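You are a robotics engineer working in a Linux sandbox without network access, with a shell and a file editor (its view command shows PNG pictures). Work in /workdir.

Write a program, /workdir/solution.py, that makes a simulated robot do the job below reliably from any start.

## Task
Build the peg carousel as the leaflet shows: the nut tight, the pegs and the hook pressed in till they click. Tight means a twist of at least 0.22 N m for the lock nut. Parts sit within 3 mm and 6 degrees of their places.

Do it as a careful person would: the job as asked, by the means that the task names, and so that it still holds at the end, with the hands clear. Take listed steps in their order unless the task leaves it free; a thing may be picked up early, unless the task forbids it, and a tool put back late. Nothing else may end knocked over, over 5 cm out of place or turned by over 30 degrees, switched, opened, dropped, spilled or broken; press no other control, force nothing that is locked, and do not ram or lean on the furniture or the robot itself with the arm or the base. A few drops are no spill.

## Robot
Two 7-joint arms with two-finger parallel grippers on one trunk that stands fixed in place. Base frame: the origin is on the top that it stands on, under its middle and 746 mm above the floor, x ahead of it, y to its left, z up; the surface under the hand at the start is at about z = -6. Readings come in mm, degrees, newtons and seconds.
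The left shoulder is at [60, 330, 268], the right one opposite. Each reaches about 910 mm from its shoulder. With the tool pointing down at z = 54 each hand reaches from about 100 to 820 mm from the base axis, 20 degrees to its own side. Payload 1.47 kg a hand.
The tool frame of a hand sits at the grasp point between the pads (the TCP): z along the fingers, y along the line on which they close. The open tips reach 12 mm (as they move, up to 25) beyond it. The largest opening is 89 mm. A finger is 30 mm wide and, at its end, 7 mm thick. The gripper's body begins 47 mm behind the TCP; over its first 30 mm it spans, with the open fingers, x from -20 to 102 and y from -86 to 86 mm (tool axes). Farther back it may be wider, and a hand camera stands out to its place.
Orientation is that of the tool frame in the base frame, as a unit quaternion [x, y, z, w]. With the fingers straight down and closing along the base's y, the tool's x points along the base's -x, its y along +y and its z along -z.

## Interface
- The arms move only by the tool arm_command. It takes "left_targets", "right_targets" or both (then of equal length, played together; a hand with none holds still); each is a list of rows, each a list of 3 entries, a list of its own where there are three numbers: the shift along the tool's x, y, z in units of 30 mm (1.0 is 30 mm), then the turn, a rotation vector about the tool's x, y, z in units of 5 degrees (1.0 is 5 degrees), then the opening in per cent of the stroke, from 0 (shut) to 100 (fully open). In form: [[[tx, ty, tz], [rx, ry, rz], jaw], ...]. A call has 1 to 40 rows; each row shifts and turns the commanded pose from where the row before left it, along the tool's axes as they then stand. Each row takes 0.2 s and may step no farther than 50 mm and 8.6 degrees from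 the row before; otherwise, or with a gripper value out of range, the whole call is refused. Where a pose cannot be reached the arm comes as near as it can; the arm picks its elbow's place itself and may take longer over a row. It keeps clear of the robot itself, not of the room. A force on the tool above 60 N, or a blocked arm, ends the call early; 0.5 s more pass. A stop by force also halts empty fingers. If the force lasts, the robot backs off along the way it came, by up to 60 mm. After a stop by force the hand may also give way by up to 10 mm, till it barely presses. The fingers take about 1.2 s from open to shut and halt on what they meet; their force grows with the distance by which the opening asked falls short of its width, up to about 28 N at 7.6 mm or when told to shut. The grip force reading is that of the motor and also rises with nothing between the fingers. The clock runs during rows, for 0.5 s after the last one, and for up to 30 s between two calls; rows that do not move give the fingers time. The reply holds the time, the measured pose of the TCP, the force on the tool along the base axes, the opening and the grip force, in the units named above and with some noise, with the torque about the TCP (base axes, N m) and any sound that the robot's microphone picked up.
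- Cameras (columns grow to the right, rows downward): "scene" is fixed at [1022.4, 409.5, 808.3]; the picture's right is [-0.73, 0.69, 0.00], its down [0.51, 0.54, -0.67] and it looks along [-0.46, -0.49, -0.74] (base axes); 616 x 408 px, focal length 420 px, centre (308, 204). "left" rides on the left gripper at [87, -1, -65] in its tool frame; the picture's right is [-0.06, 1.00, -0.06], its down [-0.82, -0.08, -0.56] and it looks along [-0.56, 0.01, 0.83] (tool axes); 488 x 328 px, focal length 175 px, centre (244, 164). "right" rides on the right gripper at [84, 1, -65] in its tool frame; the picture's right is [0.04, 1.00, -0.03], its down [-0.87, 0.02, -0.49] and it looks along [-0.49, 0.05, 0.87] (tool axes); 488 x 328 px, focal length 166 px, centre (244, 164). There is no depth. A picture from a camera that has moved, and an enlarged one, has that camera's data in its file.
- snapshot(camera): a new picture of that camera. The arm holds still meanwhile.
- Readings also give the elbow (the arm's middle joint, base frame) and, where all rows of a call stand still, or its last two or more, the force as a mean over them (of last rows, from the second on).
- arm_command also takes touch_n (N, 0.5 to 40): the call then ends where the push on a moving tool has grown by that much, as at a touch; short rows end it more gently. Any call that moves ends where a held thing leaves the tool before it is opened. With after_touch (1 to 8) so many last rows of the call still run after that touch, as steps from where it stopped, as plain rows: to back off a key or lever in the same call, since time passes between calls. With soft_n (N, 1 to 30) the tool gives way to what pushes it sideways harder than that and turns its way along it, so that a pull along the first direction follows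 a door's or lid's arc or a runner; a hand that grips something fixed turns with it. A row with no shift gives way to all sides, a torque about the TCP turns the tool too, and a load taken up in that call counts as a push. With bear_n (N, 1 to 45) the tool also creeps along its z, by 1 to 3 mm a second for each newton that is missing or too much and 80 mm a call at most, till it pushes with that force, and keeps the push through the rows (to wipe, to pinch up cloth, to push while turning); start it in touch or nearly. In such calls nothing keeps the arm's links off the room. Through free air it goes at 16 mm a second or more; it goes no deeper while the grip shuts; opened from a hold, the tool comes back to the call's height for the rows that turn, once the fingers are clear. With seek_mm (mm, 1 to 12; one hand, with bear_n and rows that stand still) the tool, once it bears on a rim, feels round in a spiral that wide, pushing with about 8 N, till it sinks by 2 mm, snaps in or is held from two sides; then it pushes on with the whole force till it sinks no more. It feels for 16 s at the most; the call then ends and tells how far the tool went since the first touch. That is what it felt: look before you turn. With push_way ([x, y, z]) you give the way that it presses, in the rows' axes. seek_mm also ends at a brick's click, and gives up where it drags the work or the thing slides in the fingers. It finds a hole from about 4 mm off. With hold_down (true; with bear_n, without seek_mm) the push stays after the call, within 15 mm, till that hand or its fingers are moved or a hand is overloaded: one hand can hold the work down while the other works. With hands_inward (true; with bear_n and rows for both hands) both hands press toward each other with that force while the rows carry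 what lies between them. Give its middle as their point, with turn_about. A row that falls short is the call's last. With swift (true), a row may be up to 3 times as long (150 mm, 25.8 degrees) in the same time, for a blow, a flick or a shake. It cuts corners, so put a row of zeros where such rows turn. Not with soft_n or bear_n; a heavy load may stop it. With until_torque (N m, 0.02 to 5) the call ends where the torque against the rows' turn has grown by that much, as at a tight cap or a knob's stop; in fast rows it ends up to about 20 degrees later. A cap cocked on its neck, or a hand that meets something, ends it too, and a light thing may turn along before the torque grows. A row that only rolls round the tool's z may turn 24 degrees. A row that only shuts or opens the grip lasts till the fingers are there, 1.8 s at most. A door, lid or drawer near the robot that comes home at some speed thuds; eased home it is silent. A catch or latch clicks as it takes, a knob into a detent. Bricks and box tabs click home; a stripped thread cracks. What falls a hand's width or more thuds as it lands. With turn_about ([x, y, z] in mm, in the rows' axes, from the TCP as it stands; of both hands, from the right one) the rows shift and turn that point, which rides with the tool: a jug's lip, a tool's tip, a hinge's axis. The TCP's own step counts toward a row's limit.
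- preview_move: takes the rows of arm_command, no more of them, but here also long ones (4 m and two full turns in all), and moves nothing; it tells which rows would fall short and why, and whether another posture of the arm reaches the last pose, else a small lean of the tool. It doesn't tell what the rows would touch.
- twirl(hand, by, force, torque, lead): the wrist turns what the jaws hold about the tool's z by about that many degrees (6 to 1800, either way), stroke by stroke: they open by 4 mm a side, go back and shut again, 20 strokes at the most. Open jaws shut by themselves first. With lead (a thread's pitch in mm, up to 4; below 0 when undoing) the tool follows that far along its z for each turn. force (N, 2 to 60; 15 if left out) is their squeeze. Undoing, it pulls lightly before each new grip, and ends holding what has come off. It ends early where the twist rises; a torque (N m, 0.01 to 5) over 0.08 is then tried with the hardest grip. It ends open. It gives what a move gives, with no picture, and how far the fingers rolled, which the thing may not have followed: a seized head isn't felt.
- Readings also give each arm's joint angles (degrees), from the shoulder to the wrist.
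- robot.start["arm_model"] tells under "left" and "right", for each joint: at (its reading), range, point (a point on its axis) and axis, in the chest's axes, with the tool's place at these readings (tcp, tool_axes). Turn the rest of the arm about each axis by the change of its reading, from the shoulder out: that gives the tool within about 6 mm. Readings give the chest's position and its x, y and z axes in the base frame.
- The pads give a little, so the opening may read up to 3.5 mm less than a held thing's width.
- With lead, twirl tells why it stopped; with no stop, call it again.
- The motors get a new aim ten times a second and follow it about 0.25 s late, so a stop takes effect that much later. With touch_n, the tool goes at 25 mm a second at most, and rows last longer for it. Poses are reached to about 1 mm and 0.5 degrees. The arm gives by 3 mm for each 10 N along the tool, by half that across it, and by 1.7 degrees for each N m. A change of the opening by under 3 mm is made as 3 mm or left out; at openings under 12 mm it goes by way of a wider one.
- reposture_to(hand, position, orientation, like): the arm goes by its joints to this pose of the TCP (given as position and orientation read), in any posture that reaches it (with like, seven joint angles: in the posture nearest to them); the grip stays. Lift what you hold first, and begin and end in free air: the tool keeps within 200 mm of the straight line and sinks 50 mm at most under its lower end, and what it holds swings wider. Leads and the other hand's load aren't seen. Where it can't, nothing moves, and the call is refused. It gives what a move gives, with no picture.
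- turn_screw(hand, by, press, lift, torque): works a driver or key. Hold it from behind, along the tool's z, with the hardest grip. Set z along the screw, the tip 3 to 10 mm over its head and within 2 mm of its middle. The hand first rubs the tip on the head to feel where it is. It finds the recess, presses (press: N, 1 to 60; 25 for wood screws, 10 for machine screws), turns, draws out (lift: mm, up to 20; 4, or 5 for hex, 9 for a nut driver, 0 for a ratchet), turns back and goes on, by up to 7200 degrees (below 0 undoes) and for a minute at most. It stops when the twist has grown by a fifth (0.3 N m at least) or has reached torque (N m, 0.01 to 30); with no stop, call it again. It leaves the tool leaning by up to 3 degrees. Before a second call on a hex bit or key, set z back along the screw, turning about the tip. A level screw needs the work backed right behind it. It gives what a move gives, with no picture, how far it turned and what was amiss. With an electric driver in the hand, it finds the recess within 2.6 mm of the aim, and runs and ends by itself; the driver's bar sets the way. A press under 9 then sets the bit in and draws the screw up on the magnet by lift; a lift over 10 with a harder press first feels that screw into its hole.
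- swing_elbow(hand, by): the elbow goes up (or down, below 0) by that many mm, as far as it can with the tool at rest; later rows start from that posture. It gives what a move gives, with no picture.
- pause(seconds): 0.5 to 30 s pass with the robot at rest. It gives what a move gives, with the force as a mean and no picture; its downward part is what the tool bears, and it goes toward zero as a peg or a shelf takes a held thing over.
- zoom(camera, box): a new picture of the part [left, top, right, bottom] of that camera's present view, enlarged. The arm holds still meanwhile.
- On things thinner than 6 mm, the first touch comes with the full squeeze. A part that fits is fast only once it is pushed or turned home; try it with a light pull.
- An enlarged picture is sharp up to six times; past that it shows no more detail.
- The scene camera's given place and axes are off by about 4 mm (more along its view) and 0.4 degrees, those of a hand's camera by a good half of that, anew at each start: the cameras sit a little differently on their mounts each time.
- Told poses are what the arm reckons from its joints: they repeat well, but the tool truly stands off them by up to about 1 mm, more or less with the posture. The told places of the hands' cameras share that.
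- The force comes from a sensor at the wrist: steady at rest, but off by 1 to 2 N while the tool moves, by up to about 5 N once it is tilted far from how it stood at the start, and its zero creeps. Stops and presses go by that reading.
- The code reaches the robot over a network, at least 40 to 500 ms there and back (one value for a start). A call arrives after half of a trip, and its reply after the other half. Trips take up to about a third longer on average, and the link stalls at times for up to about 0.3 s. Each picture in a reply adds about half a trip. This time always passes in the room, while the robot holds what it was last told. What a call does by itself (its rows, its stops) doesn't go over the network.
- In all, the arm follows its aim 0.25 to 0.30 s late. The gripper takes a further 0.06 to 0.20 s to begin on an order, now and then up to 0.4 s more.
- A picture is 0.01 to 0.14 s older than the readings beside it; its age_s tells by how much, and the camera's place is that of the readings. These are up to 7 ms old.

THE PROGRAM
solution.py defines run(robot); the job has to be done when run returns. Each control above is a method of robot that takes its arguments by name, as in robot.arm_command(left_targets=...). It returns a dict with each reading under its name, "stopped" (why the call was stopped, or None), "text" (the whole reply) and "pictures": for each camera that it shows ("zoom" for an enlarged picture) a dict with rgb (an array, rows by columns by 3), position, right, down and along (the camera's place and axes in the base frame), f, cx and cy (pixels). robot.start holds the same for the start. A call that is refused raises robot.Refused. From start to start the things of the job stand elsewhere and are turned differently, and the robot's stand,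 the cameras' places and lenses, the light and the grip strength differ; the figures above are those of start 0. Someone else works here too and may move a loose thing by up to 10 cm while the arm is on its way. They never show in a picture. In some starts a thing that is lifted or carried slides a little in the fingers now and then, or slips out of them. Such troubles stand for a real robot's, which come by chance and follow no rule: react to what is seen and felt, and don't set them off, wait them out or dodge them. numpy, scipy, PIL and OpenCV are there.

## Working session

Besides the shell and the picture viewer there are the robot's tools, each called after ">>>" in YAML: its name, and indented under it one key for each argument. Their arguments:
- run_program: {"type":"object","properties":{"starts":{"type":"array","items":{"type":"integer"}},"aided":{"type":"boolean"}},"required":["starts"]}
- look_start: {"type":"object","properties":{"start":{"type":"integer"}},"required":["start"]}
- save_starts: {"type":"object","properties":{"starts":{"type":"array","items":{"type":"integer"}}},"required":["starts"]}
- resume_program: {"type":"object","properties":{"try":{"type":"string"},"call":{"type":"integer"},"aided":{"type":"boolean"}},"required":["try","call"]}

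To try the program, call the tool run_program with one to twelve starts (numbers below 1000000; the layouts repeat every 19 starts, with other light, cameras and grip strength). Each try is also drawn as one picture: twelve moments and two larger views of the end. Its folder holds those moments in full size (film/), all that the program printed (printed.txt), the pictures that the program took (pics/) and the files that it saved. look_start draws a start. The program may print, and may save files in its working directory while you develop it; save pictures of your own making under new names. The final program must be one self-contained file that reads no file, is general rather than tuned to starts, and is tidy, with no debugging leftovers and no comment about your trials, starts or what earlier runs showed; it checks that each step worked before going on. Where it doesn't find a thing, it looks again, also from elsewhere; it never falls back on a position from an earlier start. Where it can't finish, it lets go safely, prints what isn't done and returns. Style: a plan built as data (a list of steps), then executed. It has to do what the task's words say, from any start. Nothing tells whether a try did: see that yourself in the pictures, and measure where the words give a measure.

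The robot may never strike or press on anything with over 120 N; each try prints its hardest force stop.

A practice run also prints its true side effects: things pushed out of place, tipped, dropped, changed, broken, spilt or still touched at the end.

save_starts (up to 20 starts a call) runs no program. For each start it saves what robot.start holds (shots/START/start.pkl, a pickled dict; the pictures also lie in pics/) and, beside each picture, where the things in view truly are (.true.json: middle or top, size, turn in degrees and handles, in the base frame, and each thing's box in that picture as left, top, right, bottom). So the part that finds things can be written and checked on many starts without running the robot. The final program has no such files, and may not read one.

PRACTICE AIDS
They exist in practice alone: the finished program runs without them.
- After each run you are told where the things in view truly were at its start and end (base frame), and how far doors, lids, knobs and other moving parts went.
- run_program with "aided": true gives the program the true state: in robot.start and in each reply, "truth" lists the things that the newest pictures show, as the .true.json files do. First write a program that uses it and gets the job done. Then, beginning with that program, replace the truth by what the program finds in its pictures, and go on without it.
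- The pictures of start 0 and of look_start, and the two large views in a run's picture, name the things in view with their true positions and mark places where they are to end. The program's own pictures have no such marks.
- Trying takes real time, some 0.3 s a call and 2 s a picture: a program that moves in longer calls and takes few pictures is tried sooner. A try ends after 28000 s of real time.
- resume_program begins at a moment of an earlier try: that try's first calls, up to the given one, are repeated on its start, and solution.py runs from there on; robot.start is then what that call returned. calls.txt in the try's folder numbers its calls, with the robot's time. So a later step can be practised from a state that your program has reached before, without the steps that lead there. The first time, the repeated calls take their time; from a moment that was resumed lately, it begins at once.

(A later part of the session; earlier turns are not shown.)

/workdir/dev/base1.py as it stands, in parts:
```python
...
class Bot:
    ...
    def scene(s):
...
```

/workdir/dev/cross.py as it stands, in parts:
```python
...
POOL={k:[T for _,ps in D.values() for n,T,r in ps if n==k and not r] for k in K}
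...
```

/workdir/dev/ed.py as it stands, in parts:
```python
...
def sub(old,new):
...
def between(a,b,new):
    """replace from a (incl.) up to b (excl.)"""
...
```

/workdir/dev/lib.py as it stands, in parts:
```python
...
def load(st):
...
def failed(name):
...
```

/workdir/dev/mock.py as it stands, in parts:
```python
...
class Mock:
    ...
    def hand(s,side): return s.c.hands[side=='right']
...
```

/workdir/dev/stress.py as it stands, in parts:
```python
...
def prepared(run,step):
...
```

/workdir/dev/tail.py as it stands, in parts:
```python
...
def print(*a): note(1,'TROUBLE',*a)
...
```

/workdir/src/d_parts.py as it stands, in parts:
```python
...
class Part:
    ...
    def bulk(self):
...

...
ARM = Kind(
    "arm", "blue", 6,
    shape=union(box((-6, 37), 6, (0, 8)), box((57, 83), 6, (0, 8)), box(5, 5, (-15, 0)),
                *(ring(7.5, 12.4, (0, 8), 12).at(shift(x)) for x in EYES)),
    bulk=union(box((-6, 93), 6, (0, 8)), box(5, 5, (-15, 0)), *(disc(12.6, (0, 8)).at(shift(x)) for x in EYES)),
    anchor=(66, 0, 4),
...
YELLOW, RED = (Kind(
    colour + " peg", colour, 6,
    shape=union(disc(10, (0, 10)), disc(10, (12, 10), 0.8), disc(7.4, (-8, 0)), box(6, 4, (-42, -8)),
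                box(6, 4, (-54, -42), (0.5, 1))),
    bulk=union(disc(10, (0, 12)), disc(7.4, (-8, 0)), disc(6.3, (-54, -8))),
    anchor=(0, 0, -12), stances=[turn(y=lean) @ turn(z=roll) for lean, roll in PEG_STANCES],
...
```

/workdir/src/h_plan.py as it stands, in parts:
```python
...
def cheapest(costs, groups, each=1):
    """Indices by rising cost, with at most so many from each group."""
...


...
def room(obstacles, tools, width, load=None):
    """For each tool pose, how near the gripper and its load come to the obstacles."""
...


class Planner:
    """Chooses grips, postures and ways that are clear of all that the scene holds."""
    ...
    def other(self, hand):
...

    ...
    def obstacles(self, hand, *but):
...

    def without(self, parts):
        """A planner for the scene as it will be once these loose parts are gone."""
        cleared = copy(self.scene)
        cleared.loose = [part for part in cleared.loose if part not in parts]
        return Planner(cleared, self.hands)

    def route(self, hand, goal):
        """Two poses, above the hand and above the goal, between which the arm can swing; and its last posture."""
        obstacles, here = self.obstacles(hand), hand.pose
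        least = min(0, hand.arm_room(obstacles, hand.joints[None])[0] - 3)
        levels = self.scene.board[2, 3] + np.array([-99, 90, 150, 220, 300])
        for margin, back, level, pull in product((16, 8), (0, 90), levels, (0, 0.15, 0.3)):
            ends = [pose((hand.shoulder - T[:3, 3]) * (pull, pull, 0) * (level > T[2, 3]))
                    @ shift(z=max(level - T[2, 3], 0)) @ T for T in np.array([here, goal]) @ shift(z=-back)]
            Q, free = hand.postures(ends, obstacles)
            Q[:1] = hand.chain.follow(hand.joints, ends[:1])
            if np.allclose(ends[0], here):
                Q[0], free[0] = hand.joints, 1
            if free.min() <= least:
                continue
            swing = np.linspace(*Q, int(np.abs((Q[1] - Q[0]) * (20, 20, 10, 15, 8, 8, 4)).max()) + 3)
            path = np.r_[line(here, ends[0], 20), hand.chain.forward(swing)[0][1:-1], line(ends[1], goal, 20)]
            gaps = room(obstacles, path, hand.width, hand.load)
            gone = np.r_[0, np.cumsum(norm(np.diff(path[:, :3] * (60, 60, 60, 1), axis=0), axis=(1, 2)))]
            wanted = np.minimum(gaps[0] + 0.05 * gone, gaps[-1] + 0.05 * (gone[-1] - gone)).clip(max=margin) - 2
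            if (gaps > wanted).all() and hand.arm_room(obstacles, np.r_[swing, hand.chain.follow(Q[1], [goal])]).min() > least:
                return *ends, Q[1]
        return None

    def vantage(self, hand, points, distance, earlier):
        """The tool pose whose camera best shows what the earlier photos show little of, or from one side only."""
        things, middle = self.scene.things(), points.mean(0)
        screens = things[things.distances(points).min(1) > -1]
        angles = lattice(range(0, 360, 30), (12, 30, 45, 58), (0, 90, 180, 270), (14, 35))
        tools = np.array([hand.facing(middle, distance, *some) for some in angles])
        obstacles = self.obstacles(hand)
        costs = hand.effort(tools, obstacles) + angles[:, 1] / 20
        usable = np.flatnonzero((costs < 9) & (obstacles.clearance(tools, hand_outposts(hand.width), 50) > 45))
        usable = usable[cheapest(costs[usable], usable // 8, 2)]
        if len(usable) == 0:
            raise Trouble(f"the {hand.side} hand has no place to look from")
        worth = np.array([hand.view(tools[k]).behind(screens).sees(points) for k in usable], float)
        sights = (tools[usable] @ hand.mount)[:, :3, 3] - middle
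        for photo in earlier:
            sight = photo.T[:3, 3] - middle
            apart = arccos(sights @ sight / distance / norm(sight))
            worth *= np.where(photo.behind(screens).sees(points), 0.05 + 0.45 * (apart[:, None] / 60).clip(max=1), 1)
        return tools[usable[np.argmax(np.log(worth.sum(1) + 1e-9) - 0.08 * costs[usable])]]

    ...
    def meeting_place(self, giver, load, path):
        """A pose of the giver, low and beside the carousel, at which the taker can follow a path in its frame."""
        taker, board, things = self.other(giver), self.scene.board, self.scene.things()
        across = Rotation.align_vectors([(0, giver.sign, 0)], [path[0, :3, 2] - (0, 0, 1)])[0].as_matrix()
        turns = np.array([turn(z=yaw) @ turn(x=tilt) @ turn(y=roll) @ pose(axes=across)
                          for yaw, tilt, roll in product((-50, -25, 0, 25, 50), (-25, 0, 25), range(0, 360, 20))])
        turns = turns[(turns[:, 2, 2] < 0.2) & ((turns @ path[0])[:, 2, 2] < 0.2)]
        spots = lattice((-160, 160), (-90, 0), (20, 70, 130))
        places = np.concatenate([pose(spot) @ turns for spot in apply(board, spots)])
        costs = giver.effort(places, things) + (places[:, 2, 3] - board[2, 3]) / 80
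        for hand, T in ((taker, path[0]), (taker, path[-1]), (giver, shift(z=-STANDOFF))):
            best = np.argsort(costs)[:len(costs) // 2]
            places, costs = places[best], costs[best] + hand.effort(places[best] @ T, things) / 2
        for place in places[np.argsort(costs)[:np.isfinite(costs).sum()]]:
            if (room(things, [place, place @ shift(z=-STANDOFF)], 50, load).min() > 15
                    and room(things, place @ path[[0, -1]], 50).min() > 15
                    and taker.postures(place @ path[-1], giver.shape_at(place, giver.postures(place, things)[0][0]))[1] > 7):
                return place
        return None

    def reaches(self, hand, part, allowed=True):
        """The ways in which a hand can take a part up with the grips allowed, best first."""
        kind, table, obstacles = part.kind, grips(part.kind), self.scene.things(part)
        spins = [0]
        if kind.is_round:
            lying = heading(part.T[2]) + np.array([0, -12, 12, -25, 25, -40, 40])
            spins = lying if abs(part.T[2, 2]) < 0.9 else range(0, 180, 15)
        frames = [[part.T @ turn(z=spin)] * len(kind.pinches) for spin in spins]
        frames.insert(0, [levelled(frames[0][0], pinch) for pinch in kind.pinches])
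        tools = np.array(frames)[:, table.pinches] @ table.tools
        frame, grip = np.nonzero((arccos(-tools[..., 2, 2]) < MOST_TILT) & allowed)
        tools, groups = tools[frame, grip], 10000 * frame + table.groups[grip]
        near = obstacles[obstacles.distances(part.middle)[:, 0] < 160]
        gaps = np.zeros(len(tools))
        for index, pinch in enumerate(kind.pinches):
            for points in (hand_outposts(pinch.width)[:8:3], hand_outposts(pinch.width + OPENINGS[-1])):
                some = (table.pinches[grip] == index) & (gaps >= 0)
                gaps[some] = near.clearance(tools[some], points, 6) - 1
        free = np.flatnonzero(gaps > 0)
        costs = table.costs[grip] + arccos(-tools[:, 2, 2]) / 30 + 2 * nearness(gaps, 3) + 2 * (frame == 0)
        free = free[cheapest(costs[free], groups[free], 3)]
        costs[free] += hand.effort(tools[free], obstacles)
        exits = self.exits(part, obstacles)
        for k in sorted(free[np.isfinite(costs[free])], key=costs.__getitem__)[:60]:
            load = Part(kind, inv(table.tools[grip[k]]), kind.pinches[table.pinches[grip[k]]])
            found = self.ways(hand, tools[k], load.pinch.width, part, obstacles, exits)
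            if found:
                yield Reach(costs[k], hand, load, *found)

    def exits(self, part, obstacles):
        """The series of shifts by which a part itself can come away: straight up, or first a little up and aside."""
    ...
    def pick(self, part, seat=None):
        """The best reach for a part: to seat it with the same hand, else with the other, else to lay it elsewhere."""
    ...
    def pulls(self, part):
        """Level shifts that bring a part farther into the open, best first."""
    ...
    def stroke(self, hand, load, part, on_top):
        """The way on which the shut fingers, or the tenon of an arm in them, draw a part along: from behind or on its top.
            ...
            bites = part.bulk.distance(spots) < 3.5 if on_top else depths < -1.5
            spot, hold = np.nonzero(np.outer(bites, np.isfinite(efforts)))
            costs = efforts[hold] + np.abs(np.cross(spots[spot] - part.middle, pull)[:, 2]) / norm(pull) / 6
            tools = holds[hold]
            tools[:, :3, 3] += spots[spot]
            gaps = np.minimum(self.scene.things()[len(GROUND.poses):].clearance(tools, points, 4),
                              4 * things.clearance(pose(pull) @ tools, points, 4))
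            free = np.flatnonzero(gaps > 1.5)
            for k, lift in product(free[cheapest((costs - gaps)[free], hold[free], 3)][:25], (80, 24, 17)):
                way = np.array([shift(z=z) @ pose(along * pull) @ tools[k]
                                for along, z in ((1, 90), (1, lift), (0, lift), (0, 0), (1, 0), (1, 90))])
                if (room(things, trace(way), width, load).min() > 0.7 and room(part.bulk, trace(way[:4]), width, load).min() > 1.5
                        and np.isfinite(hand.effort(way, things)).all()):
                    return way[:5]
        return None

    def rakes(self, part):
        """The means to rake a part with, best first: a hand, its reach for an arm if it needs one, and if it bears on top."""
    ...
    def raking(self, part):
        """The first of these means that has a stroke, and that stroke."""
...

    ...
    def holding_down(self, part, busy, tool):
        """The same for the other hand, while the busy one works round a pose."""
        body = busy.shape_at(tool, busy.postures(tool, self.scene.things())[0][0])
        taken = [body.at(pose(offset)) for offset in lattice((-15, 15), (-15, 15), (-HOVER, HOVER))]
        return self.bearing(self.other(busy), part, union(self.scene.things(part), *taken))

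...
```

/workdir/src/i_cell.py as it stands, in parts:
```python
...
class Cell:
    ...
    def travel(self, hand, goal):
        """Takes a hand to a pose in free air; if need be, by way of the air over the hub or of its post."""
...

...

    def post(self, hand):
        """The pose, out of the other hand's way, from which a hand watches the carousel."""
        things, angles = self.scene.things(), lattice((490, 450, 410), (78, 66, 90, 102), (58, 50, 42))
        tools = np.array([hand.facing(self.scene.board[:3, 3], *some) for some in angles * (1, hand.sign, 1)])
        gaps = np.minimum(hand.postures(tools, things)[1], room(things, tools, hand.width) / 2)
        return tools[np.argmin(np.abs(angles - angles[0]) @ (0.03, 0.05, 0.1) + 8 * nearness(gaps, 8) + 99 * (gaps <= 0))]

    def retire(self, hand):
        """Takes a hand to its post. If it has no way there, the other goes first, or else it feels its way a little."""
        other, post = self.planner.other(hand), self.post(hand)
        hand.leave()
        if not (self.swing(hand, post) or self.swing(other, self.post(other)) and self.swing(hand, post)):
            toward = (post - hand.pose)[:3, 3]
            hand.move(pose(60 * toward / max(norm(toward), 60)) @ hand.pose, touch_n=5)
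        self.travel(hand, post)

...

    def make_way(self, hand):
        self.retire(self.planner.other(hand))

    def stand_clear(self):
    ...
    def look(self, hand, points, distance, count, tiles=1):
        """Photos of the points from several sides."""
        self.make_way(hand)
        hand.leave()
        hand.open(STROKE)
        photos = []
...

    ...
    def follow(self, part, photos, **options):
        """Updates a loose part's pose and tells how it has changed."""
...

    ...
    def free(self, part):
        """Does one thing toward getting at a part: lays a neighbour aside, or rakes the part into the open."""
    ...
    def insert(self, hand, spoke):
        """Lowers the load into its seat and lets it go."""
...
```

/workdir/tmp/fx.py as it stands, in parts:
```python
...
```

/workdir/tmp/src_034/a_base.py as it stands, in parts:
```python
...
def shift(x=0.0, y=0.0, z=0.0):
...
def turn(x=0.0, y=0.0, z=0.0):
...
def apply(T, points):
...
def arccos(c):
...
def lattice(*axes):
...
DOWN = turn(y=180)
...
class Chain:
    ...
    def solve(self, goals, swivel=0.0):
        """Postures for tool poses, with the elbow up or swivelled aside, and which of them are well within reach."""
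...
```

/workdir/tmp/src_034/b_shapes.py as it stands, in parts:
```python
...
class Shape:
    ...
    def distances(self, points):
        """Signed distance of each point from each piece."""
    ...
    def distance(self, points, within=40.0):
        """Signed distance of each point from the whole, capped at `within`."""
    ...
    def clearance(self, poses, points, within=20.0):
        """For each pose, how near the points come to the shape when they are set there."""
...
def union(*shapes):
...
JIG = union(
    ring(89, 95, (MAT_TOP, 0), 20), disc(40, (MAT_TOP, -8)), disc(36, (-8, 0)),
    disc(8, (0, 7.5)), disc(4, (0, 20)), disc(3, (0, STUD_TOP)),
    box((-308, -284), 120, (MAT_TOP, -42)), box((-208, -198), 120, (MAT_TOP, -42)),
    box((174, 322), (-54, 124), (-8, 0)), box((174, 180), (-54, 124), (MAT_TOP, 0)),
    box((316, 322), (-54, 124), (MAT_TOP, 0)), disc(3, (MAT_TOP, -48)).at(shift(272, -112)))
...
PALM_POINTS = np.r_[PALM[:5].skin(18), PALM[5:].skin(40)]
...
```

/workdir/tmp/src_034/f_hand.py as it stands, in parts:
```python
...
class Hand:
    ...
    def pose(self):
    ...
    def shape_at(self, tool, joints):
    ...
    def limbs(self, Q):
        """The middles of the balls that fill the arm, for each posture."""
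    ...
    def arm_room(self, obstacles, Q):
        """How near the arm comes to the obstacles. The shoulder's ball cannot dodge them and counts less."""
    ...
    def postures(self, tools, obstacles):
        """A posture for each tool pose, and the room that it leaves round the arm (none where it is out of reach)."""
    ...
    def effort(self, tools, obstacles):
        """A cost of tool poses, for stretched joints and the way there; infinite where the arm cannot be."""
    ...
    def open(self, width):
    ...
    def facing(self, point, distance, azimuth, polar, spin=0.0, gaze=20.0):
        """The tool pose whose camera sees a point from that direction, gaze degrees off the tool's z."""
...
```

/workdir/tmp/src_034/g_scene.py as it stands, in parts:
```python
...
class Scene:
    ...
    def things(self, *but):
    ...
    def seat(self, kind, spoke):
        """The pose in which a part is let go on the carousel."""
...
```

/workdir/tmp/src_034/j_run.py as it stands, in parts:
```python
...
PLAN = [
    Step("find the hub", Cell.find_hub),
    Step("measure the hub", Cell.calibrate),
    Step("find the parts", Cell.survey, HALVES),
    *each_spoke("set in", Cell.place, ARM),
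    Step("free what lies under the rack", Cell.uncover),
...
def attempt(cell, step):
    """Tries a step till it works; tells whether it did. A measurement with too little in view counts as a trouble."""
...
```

```bash
cd /workdir && export OMP_NUM_THREADS=1 OPENBLAS_NUM_THREADS=1; cat > tmp/e.py <<'E'
import sys; sys.path.insert(0,'/workdir/dev')
import lib
from lib import *
c=failed('x2'); sc=c.scene; p=[q for q in sc.loose if q.kind is RED][0]; h=c.hands[0]
print(np.degrees(h.chain.low),np.degrees(h.chain.high))
ob=sc.things(p); print('exits',len(c.planner.exits(p,ob)),np.sort(ob.distances(p.skin).min(1))[:4], apply(inv(sc.board),p.skin)[:,2].min())
_w=Planner.ways
n=[0]
def ways(self,hand,tool,width,part,obstacles,exits):
    r=_w(self,hand,tool,width,part,obstacles,exits); n[0]+=1
    if n[0]%8==1: print(hand.side,width,arccos(-tool[2,2]).round(),room(obstacles,tool,width+8),room(obstacles,tool,width),hand.effort(np.array([tool,shift(z=70)@tool,tool@shift(z=-70)]),obstacles),np.degrees(hand.postures(tool,obstacles)[0][0]).round())
    return r
Planner.ways=ways
print(c.planner.pick(p))
T=pose(p.middle)@DOWN
for d in (0,20,40,60,80):
  for z in (0,70):
    Q,ok=h.chain.solve(shift(d,0,z)@T); print(d,z,ok,np.degrees(Q).round())
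E
python tmp/e.py; cat tmp/cr.out
```

```text
[-175. -116. -175.   -3. -175.  -95. -175.] [175. 118. 175. 181. 175. 178. 175.]
exits 31 [-0.23 21.9  31.99 34.01] -72.23083357560779
left 20 13.0 [-8.71] [-8.71] [1.71 1.47 1.33] [ 15. -15.  -1. 171.  13.  36. -88.]
left 8 15.0 [-11.2] [-11.2] [1.55 1.35 1.15] [ 14. -14.   1. 169. -11.  39. -68.]
left 8 15.0 [-10.26] [-10.26] [1.56 1.36 1.16] [ 13. -14.   1. 170. -11.  39. -69.]
left 20 27.0 [-12.57] [-12.57] [1.36 1.17 0.87] [ 31.  -5.   0. 161. -21.  49. 135.]
left 20 23.0 [-6.25] [-6.25] [1.81 1.63 1.46] [   4.  -14.   -2.  170.   33.   39. -114.]
left 20 23.0 [-6.31] [-6.31] [1.81 1.63 1.47] [   6.  -14.   -2.  170.   33.   39. -114.]
left 66 21.0 [-8.46] [-8.46] [1.13 0.95 0.68] [  5.  -8.  -0. 165.  10.  43.  -4.]
left 8 35.0 [-5.57] [-5.57] [1.74 1.77 1.54] [-19. -12.  -2. 173.  49.  45.  26.]
right 20 13.0 [-9.41] [-9.41] [0.38 0.52 0.62] [ 48.  55.  41.  81. -52.  66.  12.]
right 20 15.0 [-8.83] [-8.83] [0.45 0.44 0.45] [ 65.  43.   3.  91.  19.  43. -34.]
right 66 5.0 [-3.22] [-4.1] [0.34 0.34 0.34] [72. 55. -0. 67. -2. 62. 73.]
right 8 15.0 [-8.8] [-8.8] [0.44 0.43 0.44] [ 66.  49.   3.  81.  17.  46. -32.]
right 66 7.0 [-1.4] [-2.44] [0.78 0.78 0.78] [  71.   57.    0.   64.    3.   66. -110.]
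right 66 7.0 [-1.36] [-1.36] [0.78 0.78 0.78] [  70.   57.    0.   63.    3.   66. -111.]
right 66 11.0 [-0.04] [-1.22] [0.79 0.79 0.79] [  69.   59.    1.   61.    7.   69. -113.]
None
0 0 [False] [[  11.  -22.   -0.  173.   -0.   19. -169.]]
0 70 [False] [[  11.  -46.   -0.  173.   -0.   46. -169.]]
20 0 [False] [[  10.  -13.   -0.  173.   -0.   15. -170.]]
20 70 [False] [[  10.  -37.    0.  173.    0.   40. -170.]]
40 0 [False] [[   9.   -8.    0.  173.   -0.   14. -171.]]
40 70 [False] [[   9.  -30.    0.  173.    0.   37. -171.]]
60 0 [False] [[   8.   -5.    0.  171.   -0.   14. -172.]]
60 70 [False] [[   8.  -25.    0.  169.    0.   35. -172.]]
80 0 [False] [[   8.   -2.    0.  167.   -0.   15. -172.]]
80 70 [False] [[   8.  -20.    0.  166.   -0.   34. -172.]]
0 131 65s yellow 6: a hook lay in way of yellow
1 141 44s 
2 129 151s arm 6: arm had to be raked out first | yellow 6: yellow had to be raked out first | red 6: fingers cannot get at red | FAIL@29 [[279.0, 169.0, -63.0]]
3 129 55s 
4 107 74s free what lies under rack: yellow had to be raked out first
5 106 62s 
6 139 64s arm 6: arm had to be raked out first | yellow 6: a hook lay in way of yellow
```

```bash
cd /workdir && export OMP_NUM_THREADS=1 OPENBLAS_NUM_THREADS=1; cat tmp/cr.out; pkill -f cross.py; cat dev/ed.py; python - <<'E'
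import sys; sys.path.insert(0,'dev')
from ed import *
sub("""        costs[free] += hand.effort(tools[free], obstacles)
        exits""","""        free = free[obstacles.clearance(tools[free], PALM_POINTS, 7) > 6]
        costs[free] += hand.effort(tools[free], obstacles)
        exits""")
E
sed -n 1,108p src/b_shapes.py | grep -n "def clearance" -A22; time python tmp/e.py | grep -v "^[0-9]* [0-9]* \[" | cut -c1-200 | head -12
```

```text
0 131 65s yellow 6: a hook lay in way of yellow
1 141 44s 
2 129 151s arm 6: arm had to be raked out first | yellow 6: yellow had to be raked out first | red 6: fingers cannot get at red | FAIL@29 [[279.0, 169.0, -63.0]]
3 129 55s 
4 107 74s free what lies under rack: yellow had to be raked out first
5 106 62s 
6 139 64s arm 6: arm had to be raked out first | yellow 6: a hook lay in way of yellow
7 151 100s free what lies under rack: yellow had to be raked out first | yellow 6: a hook lay in way of yellow
import glob
def sub(old,new):
    hits=[f for f in glob.glob('/workdir/src/*.py')+['/workdir/dev/tail.py'] if old in open(f).read()]
    assert len(hits)==1 and open(hits[0]).read().count(old)==1,(hits,old)
    s=open(hits[0]).read(); open(hits[0],'w').write(s.replace(old,new))
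def between(a,b,new):
    """replace from a (incl.) up to b (excl.)"""
    hits=[f for f in glob.glob('/workdir/src/*.py')+['/workdir/dev/tail.py'] if a in open(f).read()]
    assert len(hits)==1 and open(hits[0]).read().count(a)==1,(hits,a)
    s=open(hits[0]).read(); i=s.index(a); j=s.index(b,i+1) if b else len(s); open(hits[0],'w').write(s[:i]+new+s[j:])
45:    def clearance(self, poses, points, within=20.0):
46-        """For each pose, how near the points come to the shape when they are set there."""
47-        poses = np.reshape(poses, (-1, 4, 4))
48-        return self.distance(points @ poses[:, :3, :3].transpose(0, 2, 1) + poses[:, None, :3, 3], within).min(1)
49-
50-    def hides(self, points, eye):
51-        """Which points cannot be seen from the eye."""
52-        if len(points) > 3000:
53-            return np.concatenate([self.hides(some, eye) for some in np.array_split(points, 2)])
54-        start = self.local(eye)
55-        way = self.local(points) - start + 1e-9
56-        a, b = (-self.halves[:, None] - start) / way, (self.halves[:, None] - start) / way
57-        enter, leave = np.minimum(a, b).max(2), np.maximum(a, b).min(2)
58-        return ((enter < leave) & (enter > 0) & (enter < 1 - 6 / norm(points - eye, axis=1))).any(0)
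59-
60-    def skin(self, pitch):
61-        """Points spread over the surface."""
62-        out = []
63-        for T, half, is_round in zip(self.poses, self.halves, self.rounds):
64-            steps = [np.linspace(-1, 1, int(np.ceil(2 * h / pitch)) + 1) for h in half]
65-            p = lattice(*steps)
66-            p = p[np.abs(p).max(1) == 1]
67-            if is_round:
[-175. -116. -175.   -3. -175.  -95. -175.] [175. 118. 175. 181. 175. 178. 175.]
exits 31 [-0.23 21.9  31.99 34.01] -72.23083357560779
right 8 13.0 [0.58] [0.19] [0.67 0.56 0.66] [ 63.  55.  22.  71. -35.  63.   3.]
right 66 7.0 [-2.15] [-3.19] [0.78 0.78 0.78] [  71.   57.    0.   64.    3.   65. -110.]
Reach(cost=np.float64(3.8614756284028897), hand=<lib.Hand object at 0x7ff344db4190>, load=Part(kind=Kind(name='red peg', colour='red', count=6, shape=<lib.Shape object at 0x7ff3450897f0>, bulk=<lib.Sh
       [ 0.17,  0.98,  0.  ,  0.  ],
       [-0.96,  0.17,  0.24,  0.  ],
       [ 0.  ,  0.  ,  0.  ,  1.  ]]), array([[ 0.04, -0.24,  0.97,  0.  ],
       [ 0.98,  0.17,  0.  ,  0.  ],
       [-0.17,  0.96,  0.24,  0.  ],
       [ 0.  ,  0.  ,  0.  ,  1.  ]]), array([[-0.07,  0.01,  1.  ,  0.  ],
       [ 0.17,  0.98,  0.  ,  0.  ],
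real	0m2.062s
user	0m2.017s
sys	0m0.049s
```

```bash
cd /workdir && export OMP_NUM_THREADS=1 OPENBLAS_NUM_THREADS=1; grep -n "PALM_POINTS" src/*.py; python - <<'E'
import sys; sys.path.insert(0,'dev')
from ed import *
sub("""            for k, lift in product(free[cheapest((costs - gaps)[free], hold[free], 3)][:25], (80, 24, 17)):
""","""            free = free[cheapest((costs - gaps)[free], hold[free], 3)]
            for k, lift in product(free[things.clearance(tools[free], PALM_POINTS, 7) > 6][:25], (80, 24, 17)):
""")
E
NOTOP=1 nohup python dev/cross.py '[2]+list(range(8,80))' > tmp/cr.out 2>&1 &
sleep 560; cat tmp/cr.out
```

```text
src/b_shapes.py:138:PALM_POINTS = np.r_[PALM[:5].skin(18), PALM[5:].skin(40)]
src/b_shapes.py:161:    return np.r_[fingers(width).skin(9), ends.skin(4)], PALM_POINTS
src/h_plan.py:174:        free = free[obstacles.clearance(tools[free], PALM_POINTS, 7) > 6]
2 129 164s arm 6: arm had to be raked out first | yellow 6: yellow had to be raked out first | red 2: right arm has no free way | red 6: right arm has no free way | red 6: fingers cannot get at red | FAIL@29 [[279.0, 169.0, -63.0]]
8 107 34s free what lies under rack: fingers cannot get at yellow | FAIL@9 []
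9 139 130s red 6: fingers cannot get at red | FAIL@29 [[151.0, 17.0, -51.0]]
10 129 89s red 1: right arm has no free way | red 6: right arm has no free way | red 6: red had to be raked out first
11 134 137s free what lies under rack: yellow had to be raked out first | yellow 5: fingers cannot get at yellow | yellow 5: a hook lay in way of yellow | red 6: red had to be raked out first
```

```bash
cd /workdir && export OMP_NUM_THREADS=1 OPENBLAS_NUM_THREADS=1; python tmp/fx.py 8 9; cat > tmp/e.py <<'E'
import sys; sys.path.insert(0,'/workdir/dev')
import lib,mock
from mock import *
c=failed('x2'); Mock(c); sc=c.scene; B=inv(sc.board)
lib.VERBOSE=1
_r=Planner.route
def route(self,hand,goal):
    r=_r(self,hand,goal)
    if r is None:
        ob=self.obstacles(hand)
        print('NOROUTE',hand.side,apply(B,hand.pose[:3,3]).round(),apply(B,goal[:3,3]).round(),'room',room(ob,goal,hand.width),room(self.other(hand).shape,goal,hand.width),hand.postures(goal,ob)[1],hand.postures(goal,sc.things())[1],'other',apply(B,self.other(hand).pose[:3,3]).round(),hand.width)
    return r
Planner.route=route
lib.ATTEMPTS=3
print(attempt(c,PLAN[29]))
E
python tmp/e.py
```

```text
8 [array([292., 494., 200.]), array([-360.,  390.,  200.])]
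9 [array([319., 546., 203.]), array([-319.,  378.,  203.])]
take red peg [278.64 169.44 -63.06] right cost 3.86 w 20 36 tilt 23.32 2 1
NOROUTE right [-305.   15.  263.] [278. 189.  28.] room [-2.41] [-2.41] [-26.68] [12.] other [ 274. -134.  262.] 28
NOROUTE right [ -0.   0. 170.] [278. 189.  28.] room [-2.41] [-2.41] [-26.68] [12.] other [ 274. -134.  262.] 28
NOROUTE right [-305.   15.  263.] [278. 189.  28.] room [-2.41] [-2.41] [-26.68] [12.] other [ 274. -134.  262.] 28

set in red peg 6: the right arm has no free way
rake red peg right False True [[257.64 175.44  56.16]
 [257.64 175.44 -23.84]
 [292.64 175.44 -23.84]]Traceback (most recent call last):
  File "/workdir/tmp/e.py", line 15, in <module>
    print(attempt(c,PLAN[29]))
          ~~~~~~~^^^^^^^^^^^^
  File "/workdir/src/j_run.py", line 41, in attempt
    step.action(cell, *step.arguments)
    ~~~~~~~~~~~^^^^^^^^^^^^^^^^^^^^^^^
  File "/workdir/src/i_cell.py", line 405, in place
    hand = self.fetch(self.planner.easiest(wanted), seat)
  File "/workdir/src/i_cell.py", line 269, in fetch
    self.free(part)
    ~~~~~~~~~^^^^^^
  File "/workdir/src/i_cell.py", line 278, in free
    self.rake(part, *raking)
    ~~~~~~~~~^^^^^^^^^^^^^^^
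  File "/workdir/dev/mock.py", line 34, in rake
    try: _r(self,part,hand,reach,top,way); lib.print("TOP") if top else 0
                                           ^^^^^^^^^
AttributeError: module 'lib' has no attribute 'print'. Did you mean: 'ring'?
```

View /workdir/tmp/a.png

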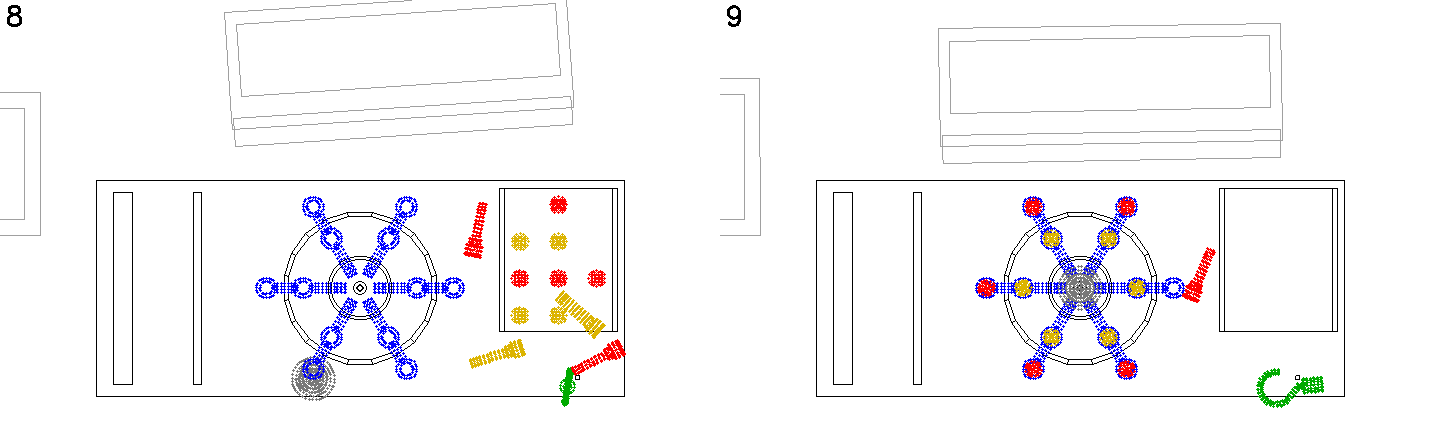

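```bash
cd /workdir && export OMP_NUM_THREADS=1 OPENBLAS_NUM_THREADS=1; cat > tmp/e.py <<'E'
import sys; sys.path.insert(0,'/workdir/dev')
import lib,mock
from mock import *
c=failed('x8'); Mock(c); sc=c.scene; B=inv(sc.board)
p=min(sc.loose,key=lambda q:norm(apply(B,q.middle)-(275,-30,-50))+99*q.racked); print(apply(B,p.middle))
pl=c.planner.without([q for q in sc.loose if q is not p])
print([ (B[:3,:3]@u).round()[:2] for u in pl.pulls(p)])
for hand,reach,top in pl.rakes(p):
    w=pl.stroke(hand,reach and reach.load,p,top); print(hand.side,reach and reach.load.T[:3].round(2).tolist(),top,None if w is None else (B@w)[2:,:3,3].round().tolist())
gaps = {o: o.bulk.distance(p.skin, 110).min() + 40 * o.racked for o in sc.loose}
near = sorted((o for o in gaps if gaps[o] < 110 and o is not p), key=gaps.get)
print([(o.kind.name,apply(B,o.middle)[:2].round().tolist(),round(gaps[o]),bool(c.planner.pick(o))) for o in near])
E
python tmp/e.py; cat tmp/cr.out
```

```text
[274.35 -32.03 -37.24]
[array([ 28., -48.]), array([ -0., -35.]), array([ -0., -55.]), array([-18., -30.]), array([-28., -48.]), array([ 18., -30.]), array([-48., -28.]), array([-30., -18.]), array([-69., -40.]), array([ 40., -69.])]
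left None False None
right None False None
left [[1.0, 0.0, 0.0, -93.0], [0.0, -1.0, 0.0, -0.0], [0.0, -0.0, -1.0, 24.61]] False None
left [[-1.0, -0.0, -0.0, 93.0], [0.0, 1.0, 0.0, 0.0], [0.0, -0.0, -1.0, 24.61]] False None
left [[0.97, 0.0, -0.26, -88.8], [0.0, -1.0, -0.0, -0.0], [-0.26, -0.0, -0.97, 46.55]] False None
left [[0.97, 0.0, -0.26, -88.8], [0.0, -1.0, -0.0, -0.0], [-0.26, -0.0, -0.97, 48.55]] False None
left None True None
right None True None
[('red peg', [297.0, -89.0], 21, True), ('yellow peg', [248.0, -34.0], 46, True), ('red peg', [248.0, 12.0], 52, True), ('hook', [259.0, -123.0], 56, True), ('yellow peg', [171.0, -84.0], 68, True), ('red peg', [296.0, 12.0], 74, True), ('yellow peg', [200.0, -34.0], 83, True), ('red peg', [200.0, 12.0], 86, True), ('yellow peg', [248.0, 58.0], 97, True), ('red peg', [147.0, 73.0], 109, True)]
2 129 164s arm 6: arm had to be raked out first | yellow 6: yellow had to be raked out first | red 2: right arm has no free way | red 6: right arm has no free way | red 6: fingers cannot get at red | FAIL@29 [[279.0, 169.0, -63.0]]
8 107 34s free what lies under rack: fingers cannot get at yellow | FAIL@9 []
9 139 130s red 6: fingers cannot get at red | FAIL@29 [[151.0, 17.0, -51.0]]
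10 129 89s red 1: right arm has no free way | red 6: right arm has no free way | red 6: red had to be raked out first
11 134 137s free what lies under rack: yellow had to be raked out first | yellow 5: fingers cannot get at yellow | yellow 5: a hook lay in way of yellow | red 6: red had to be raked out first
12 105 61s 
13 131 61s 
14 134 56s 
```

```bash
cd /workdir && export OMP_NUM_THREADS=1 OPENBLAS_NUM_THREADS=1; pkill -f cross.py; cat > tmp/e.py <<'E'
import sys; sys.path.insert(0,'/workdir/dev')
import lib,mock
from mock import *
D=pickle.load(open('/workdir/tmp/dist2.pkl','rb'))
for st,(run,ps) in D.items():
    for n,T,r in ps:
        m=apply(T,RED.middle)
        if 'peg' in n and not r and (m[2]>-47 or (180<m[0]<316 and -62<m[1]<130)): print(st,run,n,m.round(),T[:3,2].round(2))
c=failed('x8'); Mock(c); sc=c.scene; B=inv(sc.board)
p=min(sc.loose,key=lambda q:norm(apply(B,q.middle)-(275,-30,-50))+99*q.racked)
pl=c.planner.without([q for q in sc.loose if q is not p])
for x,y in ((274,-32),(225,-25),(250,-10),(250,10),(250,40),(250,80),(225,105),(270,110)):
  o=[]
  for yaw in (-135,-90,-45,0,45,90,135,180):
    p.T=sc.board@shift(x,y,-53)@turn(z=yaw)@turn(y=84)@pose(-RED.middle)
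    if pl.pick(p): o.append('P'); continue
    r=pl.raking(p); o.append('-' if not r else 'T' if r[2] else 'A' if r[1] else 'F')
  print(x,y,''.join(o),flush=True)
E
timeout 570 python tmp/e.py
```

```text
3 034_start136 red peg [250. -61. -52.] [-0.15 -0.99  0.08]
5 034_start138 yellow peg [278. -43. -37.] [-0.44  0.9  -0.06]
6 032_start139 red peg [250. -32. -51.] [-0.83 -0.55  0.04]
14 027_start71 red peg [216. -61. -53.] [-0.42  0.9   0.08]
17 031_start131 yellow peg [246. -38. -54.] [0.93 0.35 0.08]
274 -32 AAAAAAAA
225 -25 AAAAAAAA
250 -10 AAAAAAAA
250 10 AA--A-A-
250 40 --------
250 80 -A---A-A
```

```bash
cd /workdir && export OMP_NUM_THREADS=1 OPENBLAS_NUM_THREADS=1; grep -n "def nearness" -A4 src/*.py; grep -n "def union" -A6 src/*.py; python - <<'E'
import sys; sys.path.insert(0,'dev')
from ed import *
between('''    def post(self, hand):''','''        tools = np.array([hand.facing(self.scene.board''','''    def post(self, hand, *taken):
        """The pose, out of the other hand's way and clear of any room taken, from which a hand watches the carousel."""
        things, angles = union(self.scene.things(), *taken), lattice((490, 450, 410), (78, 66, 90, 102, 114), (58, 50, 42))
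''')
sub('''    def retire(self, hand):''','''    def retire(self, hand, *taken):''')
sub('''self.planner.other(hand), self.post(hand)
''','''self.planner.other(hand), self.post(hand, *taken)
''')
sub('''    def make_way(self, hand):
        self.retire(self.planner.other(hand))
''','''    def make_way(self, hand, way=()):
        self.retire(self.planner.other(hand), *(self.planner.body(hand, tool) for tool in way))
''')
sub('''        self.make_way(hand)
        self.travel(hand, reach.way[0])''','''        self.make_way(hand, reach.way)
        self.travel(hand, reach.way[0])''')
sub('''        self.make_way(hand)
        self.travel(hand, way[0])''','''        self.make_way(hand, way)
        self.travel(hand, way[0])''')
sub('''    def without(self, parts):''','''    def body(self, hand, tool):
        """The room that a hand and its arm would take at a pose."""
        return hand.shape_at(tool, hand.postures(tool, self.scene.things())[0][0])

    def without(self, parts):''')
sub('''        body = busy.shape_at(tool, busy.postures(tool, self.scene.things())[0][0])
''','''        body = self.body(busy, tool)
''')
sub('''giver.shape_at(place, giver.postures(place, things)[0][0]))[1] > 7''','''self.body(giver, place))[1] > 7''')
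E
cat > tmp/e.py <<'E'
import sys; sys.path.insert(0,'/workdir/dev')
import lib,mock
from mock import *
c=failed('x'+sys.argv[1]); Mock(c); sc=c.scene; B=inv(sc.board)
lib.VERBOSE=1; lib.print=print
_r=Planner.route
def route(self,hand,goal):
    r=_r(self,hand,goal)
    if r is None:
        ob=self.obstacles(hand)
        print('NOROUTE',hand.side,apply(B,hand.pose[:3,3]).round(),apply(B,goal[:3,3]).round(),'room',room(ob,goal,hand.width),room(self.other(hand).shape,goal,hand.width),hand.postures(goal,ob)[1],hand.postures(goal,sc.things())[1],'other',apply(B,self.other(hand).pose[:3,3]).round(),hand.width)
    return r
Planner.route=route
lib.ATTEMPTS=2
print(attempt(c,PLAN[int(sys.argv[2])]))
E
python tmp/e.py 2 29
```

```text
src/a_base.py:69:def nearness(gap, wanted):
src/a_base.py-70-    """A cost that grows from 0 to 1 as a gap shrinks below what is wanted."""
src/a_base.py-71-    return np.maximum(1 - gap / wanted, 0)
src/a_base.py-72-
src/a_base.py-73-
src/b_shapes.py:74:def union(*shapes):
src/b_shapes.py-75-    return Shape(*(np.concatenate([getattr(s, name) for s in shapes])
src/b_shapes.py-76-                   for name in ("poses", "halves", "rounds", "corners")))
src/b_shapes.py-77-
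src/b_shapes.py-78-
src/b_shapes.py-79-def box(x, y, z, taper=(1, 1), is_round=False):
src/b_shapes.py-80-    """A piece over the ranges given (one number: plus and minus it); taper scales its first z face."""
take red peg [278.64 169.44 -63.06] right cost 3.86 w 20 36 tilt 23.32 2 1
NOROUTE right [-305.   15.  263.] [278. 189.  28.] room [20.] [20.] [-9.42] [12.] other [296. -74. 262.] 28
NOROUTE right [ -0.   0. 170.] [278. 189.  28.] room [20.] [20.] [-9.42] [12.] other [296. -74. 262.] 28
NOROUTE right [-305.   15.  263.] [278. 189.  28.] room [20.] [20.] [-9.42] [12.] other [296. -74. 262.] 28

set in red peg 6: the right arm has no free way
rake red peg right False True [[257.64 175.44  56.16]
 [257.64 175.44 -23.84]
 [292.64 175.44 -23.84]]
TOP

set in red peg 6: the red peg had to be raked out first
False
```

```bash
cd /workdir && export OMP_NUM_THREADS=1 OPENBLAS_NUM_THREADS=1; cat > tmp/e2.py <<'E'
import sys; sys.path.insert(0,'/workdir/dev')
import lib,mock
from mock import *
c=failed('x2'); Mock(c); sc=c.scene; B=inv(sc.board); p=[q for q in sc.loose if q.kind is RED][0]
L,R=c.hands
r=c.planner.pick(p,sc.seat(RED,0)); taken=[c.planner.body(R,t) for t in r.way]
print(apply(B,R.limbs(R.postures(r.way[0],sc.things())[0])[0]).round()[-6:])
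for a in lattice((490,410),(54,78,90,102,114,126),(58,42)):
    T=L.facing(sc.board[:3,3],*a); Q,g=L.postures(T,union(sc.things(),*taken)); 
    print(a,apply(B,T[:3,3]).round(),g,L.postures(T,sc.things())[1],R.postures(r.way,L.shape_at(T,Q[0]))[1],np.degrees(Q[0]).round())
print([ (round(x.cost,1),x.load.pinch.width,round(arccos(-x.way[-1][2,2]))) for x in islice(c.planner.reaches(L,p),5)])
E
python tmp/e2.py
```

```text
[[132. 335. 318.]
 [185. 310. 306.]
 [233. 248. 301.]
 [295. 218. 286.]
 [312. 258. 275.]
 [379. 218. 271.]]
[490.  54.  58.] [ 196. -234.  262.] [-inf] [-inf] [11.18 12.  ] [0. 0. 0. 0. 0. 0. 0.]
[490.  54.  42.] [ 143. -169.  336.] [-inf] [-inf] [11.18 12.  ] [0. 0. 0. 0. 0. 0. 0.]
[490.  78.  58.] [ 274. -134.  262.] [-23.1] [10.35] [-12.87  12.  ] [  1.  19. -26.  82.  38. 104.  54.]
[490.  78.  42.] [200. -96. 336.] [1.94] [12.] [ 8.5 12. ] [ 19.   7. -28.  82.  24.  99.  72.]
[490.  90.  58.] [296. -74. 262.] [12.] [10.07] [12. 12.] [  3.  -1. -28. 106.  34.  92.  62.]
[490.  90.  42.] [215. -53. 336.] [12.] [12.] [12. 12.] [-6. -7. -0. 99. 22. 91. 83.]
[490. 102.  58.] [305. -11. 262.] [7.62] [9.96] [12. 12.] [  5. -21. -28. 125.  28.  81.  75.]
[490. 102.  42.] [222.  -7. 336.] [12.] [12.] [12. 12.] [ -5. -20.  -1. 112.  22.  86.  95.]
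[490. 114.  58.] [301.  53. 262.] [7.58] [9.95] [9.13 9.52] [-27. -38.  -3. 140.  36.  83.  78.]
[490. 114.  42.] [218.  40. 336.] [12.] [12.] [12. 12.] [ -1. -32.  -2. 122.  20.  82. 110.]
[490. 126.  58.] [284. 114. 262.] [8.43] [10.12] [-6.4   7.12] [-24. -61.  -4. 153.  34.  82.  96.]
[490. 126.  42.] [205.  84. 336.] [8.33] [8.33] [12. 12.] [  7. -44.  -2. 130.  15.  79. 130.]
[410.  54.  58.] [ 153. -182.  219.] [-66.88] [8.12] [-66.88 -30.26] [ -7.  48.   3.  41.  28. 115.  56.]
[410.  54.  42.] [ 110. -128.  276.] [-36.37] [12.] [-25.71  12.  ] [  4.  25.   1.  66.  19. 101.  60.]
[410.  78.  58.] [ 214. -104.  219.] [-9.35] [11.39] [ 0.96 12.  ] [ 11.  12. -27.  98.  38.  92.  56.]
[410.  78.  42.] [152. -72. 276.] [9.49] [12.] [ 9.49 12.  ] [ 1.  1.  0. 98. 22. 85. 76.]
[410.  90.  58.] [231. -57. 219.] [12.] [11.16] [12. 12.] [ 14.  -5. -28. 117.  35.  80.  65.]
[410.  90.  42.] [164. -39. 276.] [12.] [12.] [12. 12.] [  2.  -9.  -0. 111.  22.  79.  87.]
[410. 102.  58.] [238.  -8. 219.] [11.12] [11.29] [12.   10.61] [-14. -20.  -2. 133.  39.  74.  72.]
[410. 102.  42.] [168.  -4. 276.] [12.] [12.] [12. 12.] [  4. -20.  -1. 121.  22.  74. 100.]
[410. 114.  58.] [234.  42. 219.] [12.] [12.] [12. 12.] [-10. -37.  -4. 148.  39.  67.  86.]
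[410. 114.  42.] [165.  31. 276.] [12.] [12.] [12. 12.] [  9. -30.  -2. 130.  19.  69. 116.]
[410. 126.  58.] [220.  90. 219.] [8.99] [8.99] [3.78 4.3 ] [ -1. -57.  -5. 160.  33.  59. 109.]
[410. 126.  42.] [155.  65. 276.] [7.55] [7.55] [12. 12.] [ 15. -38.  -2. 137.  14.  64. 135.]
[]
```

```bash
cd /workdir && export OMP_NUM_THREADS=1 OPENBLAS_NUM_THREADS=1; python - <<'E'
import sys; sys.path.insert(0,'dev')
from ed import *
sub('''        things, angles = union(self.scene.things(), *taken), lattice((490, 450, 410), (78, 66, 90, 102, 114), (58, 50, 42))
''','''        things, angles = union(self.scene.things(), *taken), lattice((490, 450, 410), (78, 66, 90, 102), (58, 50, 42))
''')
sub('''        gaps = np.minimum(hand.postures(tools, things)[1], room(things, tools, hand.width) / 2)
''','''        Q, gaps = hand.postures(tools, self.scene.things())
        gaps = np.min([gaps, hand.arm_room(things, Q), room(things, tools, hand.width) / 2], axis=0)
''')
E
python tmp/e.py 2 29
cat > tmp/e3.py <<'E'
import sys; sys.path.insert(0,'/workdir/dev')
import lib,mock
from mock import *
c=failed('x9'); Mock(c); sc=c.scene; B=inv(sc.board); p=[q for q in sc.loose if q.kind is RED][0]
full=dict(sc.built)
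for y in (-20,0,17,40):
  for name,b in (('full',full),('arms',{k:v for k,v in full.items() if k[0] is ARM}),('five',{k:v for k,v in full.items() if k[0] is ARM and k[1]})):
    sc.built=b; o=''
    for x,yaw in product((145,153,160),(70,90,110,-90)):
        p.T=sc.board@shift(x,y,-53)@turn(z=yaw)@turn(y=84)@pose(-RED.middle)
        o+='x' if JIG.distance(apply(B,p.skin)).min()<0 else 'P' if c.planner.pick(p) else '-'
    print(y,name,o,flush=True)
E
timeout 500 python tmp/e3.py
```

```text
take red peg [278.64 169.44 -63.06] right cost 3.86 w 20 36 tilt 23.32 2 1
NOROUTE right [-305.   15.  263.] [278. 189.  28.] room [20.] [20.] [12.] [12.] other [266.  -9. 302.] 28
NOROUTE right [ -0.   0. 170.] [278. 189.  28.] room [20.] [20.] [12.] [12.] other [266.  -9. 302.] 28
NOROUTE right [-305.   15.  263.] [278. 189.  28.] room [20.] [20.] [12.] [12.] other [266.  -9. 302.] 28

set in red peg 6: the right arm has no free way
rake red peg right False True [[257.64 175.44  56.16]
 [257.64 175.44 -23.84]
 [292.64 175.44 -23.84]]
TOP

set in red peg 6: the red peg had to be raked out first
False
-20 full PP-PPP-PxPxP
-20 arms PP-PPP-PxPxP
-20 five PPPPPPPPxPxP
0 full PPPPPPPPxPxP
0 arms PPPPPPPPxPxP
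0 five PPPPPPPPxPxP
17 full PPPP-PPPxPxP
17 arms PPPP-PPPxPxP
17 five PPPPPPPPxPxP
40 full --PP-P-PxPxP
40 arms --PP-P-PxPxP
40 five PPPPPPPPxPxP
```

```bash
cd /workdir && export OMP_NUM_THREADS=1 OPENBLAS_NUM_THREADS=1; cat > tmp/e2.py <<'E'
import sys; sys.path.insert(0,'/workdir/dev')
import lib,mock,inspect,textwrap
from mock import *
c=failed('x2'); Mock(c); sc=c.scene; B=inv(sc.board); p=[q for q in sc.loose if q.kind is RED][0]
L,R=c.hands
r=c.planner.pick(p,sc.seat(RED,0)); c.make_way(R,r.way)
s=open('src/h_plan.py').read(); s=textwrap.dedent(s[s.index('    def route'):s.index('    def vantage')])
s=s.replace("        if free.min() <= least:\n","        if free.min() <= least:\n            margin==8 and print(back,level,pull,'free',free)\n")
s=s.replace("        if (gaps > wanted)","        margin==8 and print(back,level,pull,'gap',(gaps-wanted).min().round(),'oth',room(self.other(hand).shape,path,28).min().round(),'arm',hand.arm_room(self.scene.things(),swing).min().round(),hand.arm_room(self.other(hand).shape,swing).min().round(),'fol',hand.arm_room(obstacles,hand.chain.follow(Q[1], [goal])))\n        if (gaps > wanted)")
exec(s); route(c.planner,R,r.way[0])
E
python tmp/e2.py
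```

```text
0 -31.283838298313 0 gap -15.0 oth -9.0 arm 12.0 -21.0 fol [12.]
0 -31.283838298313 0.15 gap -15.0 oth -9.0 arm 12.0 -21.0 fol [12.]
0 -31.283838298313 0.3 gap -15.0 oth -9.0 arm 12.0 -21.0 fol [12.]
0 157.71616170168699 0 free [  1. -inf]
0 157.71616170168699 0.15 gap -19.0 oth 0.0 arm 12.0 12.0 fol [-8.07]
0 157.71616170168699 0.3 gap -19.0 oth -10.0 arm 12.0 3.0 fol [12.]
0 217.71616170168699 0 free [  1. -inf]
0 217.71616170168699 0.15 gap -15.0 oth 9.0 arm 12.0 12.0 fol [12.]
0 217.71616170168699 0.3 gap -18.0 oth -7.0 arm 12.0 12.0 fol [12.]
0 287.716161701687 0 free [  1. -inf]
0 287.716161701687 0.15 gap -0.0 oth 7.0 arm 12.0 7.0 fol [12.]
0 287.716161701687 0.3 gap -19.0 oth 2.0 arm 12.0 12.0 fol [12.]
0 367.716161701687 0 free [ 12. -inf]
0 367.716161701687 0.15 free [ 12.  -16.4]
0 367.716161701687 0.3 gap -14.0 oth 11.0 arm 12.0 12.0 fol [12.]
90 -31.283838298313 0 free [ 12. -inf]
90 -31.283838298313 0.15 free [ 12. -inf]
90 -31.283838298313 0.3 free [ 12. -inf]
90 157.71616170168699 0 free [ 12. -inf]
90 157.71616170168699 0.15 free [ 12. -inf]
90 157.71616170168699 0.3 free [ 12. -inf]
90 217.71616170168699 0 free [ 12. -inf]
90 217.71616170168699 0.15 gap -13.0 oth -5.0 arm 12.0 12.0 fol [12.]
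90 217.71616170168699 0.3 gap -23.0 oth -17.0 arm 12.0 12.0 fol [12.]
90 287.716161701687 0 free [ 12. -inf]
90 287.716161701687 0.15 free [12.   -3.43]
90 287.716161701687 0.3 gap -17.0 oth -6.0 arm 12.0 12.0 fol [12.]
90 367.716161701687 0 free [ 12. -inf]
90 367.716161701687 0.15 free [ 12. -inf]
90 367.716161701687 0.3 gap -12.0 oth 5.0 arm 12.0 12.0 fol [12.]
```

```bash
cd /workdir && export OMP_NUM_THREADS=1 OPENBLAS_NUM_THREADS=1; cat > tmp/e2.py <<'E'
import sys; sys.path.insert(0,'/workdir/dev')
import lib,cross
from cross import *
back=[T for n in ('red peg','yellow peg') for T in POOL[n] if apply(T,RED.middle)[1]>125]
print([apply(T,RED.middle)[:2].round().tolist() for T in back])
barm=[T for T in POOL['arm'] if apply(T,ARM.middle)[1]>120]
print([apply(T,ARM.middle)[:2].round().tolist() for T in barm])
for st,(run,_) in D.items():
    if run[:3]<'027': continue
    c=prepared(run,3); sc=c.scene; sc.loose=[]; o=''
    for T in back: o+='L' if next(c.planner.reaches(c.hands[0],Part(RED,sc.board@T)),None) else '-'
    o+=' '
    for T in barm: o+='R' if next(c.planner.reaches(c.hands[1],Part(ARM,sc.board@T)),None) else '-'
    print(st,[apply(inv(sc.board),h.shoulder)[:2].round().tolist() for h in c.hands],o,flush=True)
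E
timeout 570 python tmp/e2.py
```

```text
[[295.0, 145.0], [318.0, 133.0], [169.0, 135.0], [280.0, 160.0], [165.0, 126.0], [176.0, 172.0], [235.0, 131.0], [225.0, 144.0]]
[[-334.0, 145.0], [-285.0, 151.0], [-284.0, 170.0], [-301.0, 139.0], [-229.0, 124.0], [-335.0, 122.0]]
0 [[333.0, 508.0], [-325.0, 460.0]] LLLLLLL- RRRRRR
1 [[244.0, 549.0], [-407.0, 444.0]] LLLLL-LL RRRRRR
2 [[74.0, 478.0], [-570.0, 333.0]] LLLLL-L- RRRRRR
3 [[433.0, 384.0], [-221.0, 473.0]] LLLLLLLL RRRRRR
4 [[431.0, 385.0], [-224.0, 461.0]] LLLLLLLL RRRRRR
5 [[414.0, 434.0], [-245.0, 476.0]] -LLLLLL- RRRRRR
6 [[319.0, 546.0], [-319.0, 378.0]] LLLLL-L- RRRRRR
7 [[299.0, 441.0], [-354.0, 540.0]] -LLLL-L- RRRRRR
8 [[316.0, 496.0], [-342.0, 437.0]] LLLLLLLL RRRRRR
10 [[216.0, 500.0], [-432.0, 378.0]] LLLLLLL- RRRRRR
11 [[375.0, 546.0], [-268.0, 399.0]] LLLLL-L- RRRRRR
12 [[292.0, 494.0], [-360.0, 390.0]] LLLLLLLL RRRRRR
14 [[285.0, 387.0], [-356.0, 542.0]] -LL-L--- RRRRRR
15 [[367.0, 353.0], [-270.0, 524.0]] -LL-L-L- RRRRRR
16 [[376.0, 446.0], [-281.0, 383.0]] -LLLL-L- RRRRRR
17 [[333.0, 470.0], [-326.0, 442.0]] LLLLLLLL RRRRRR
18 [[385.0, 471.0], [-275.0, 484.0]] LLLLLLL- RRRRRR
```

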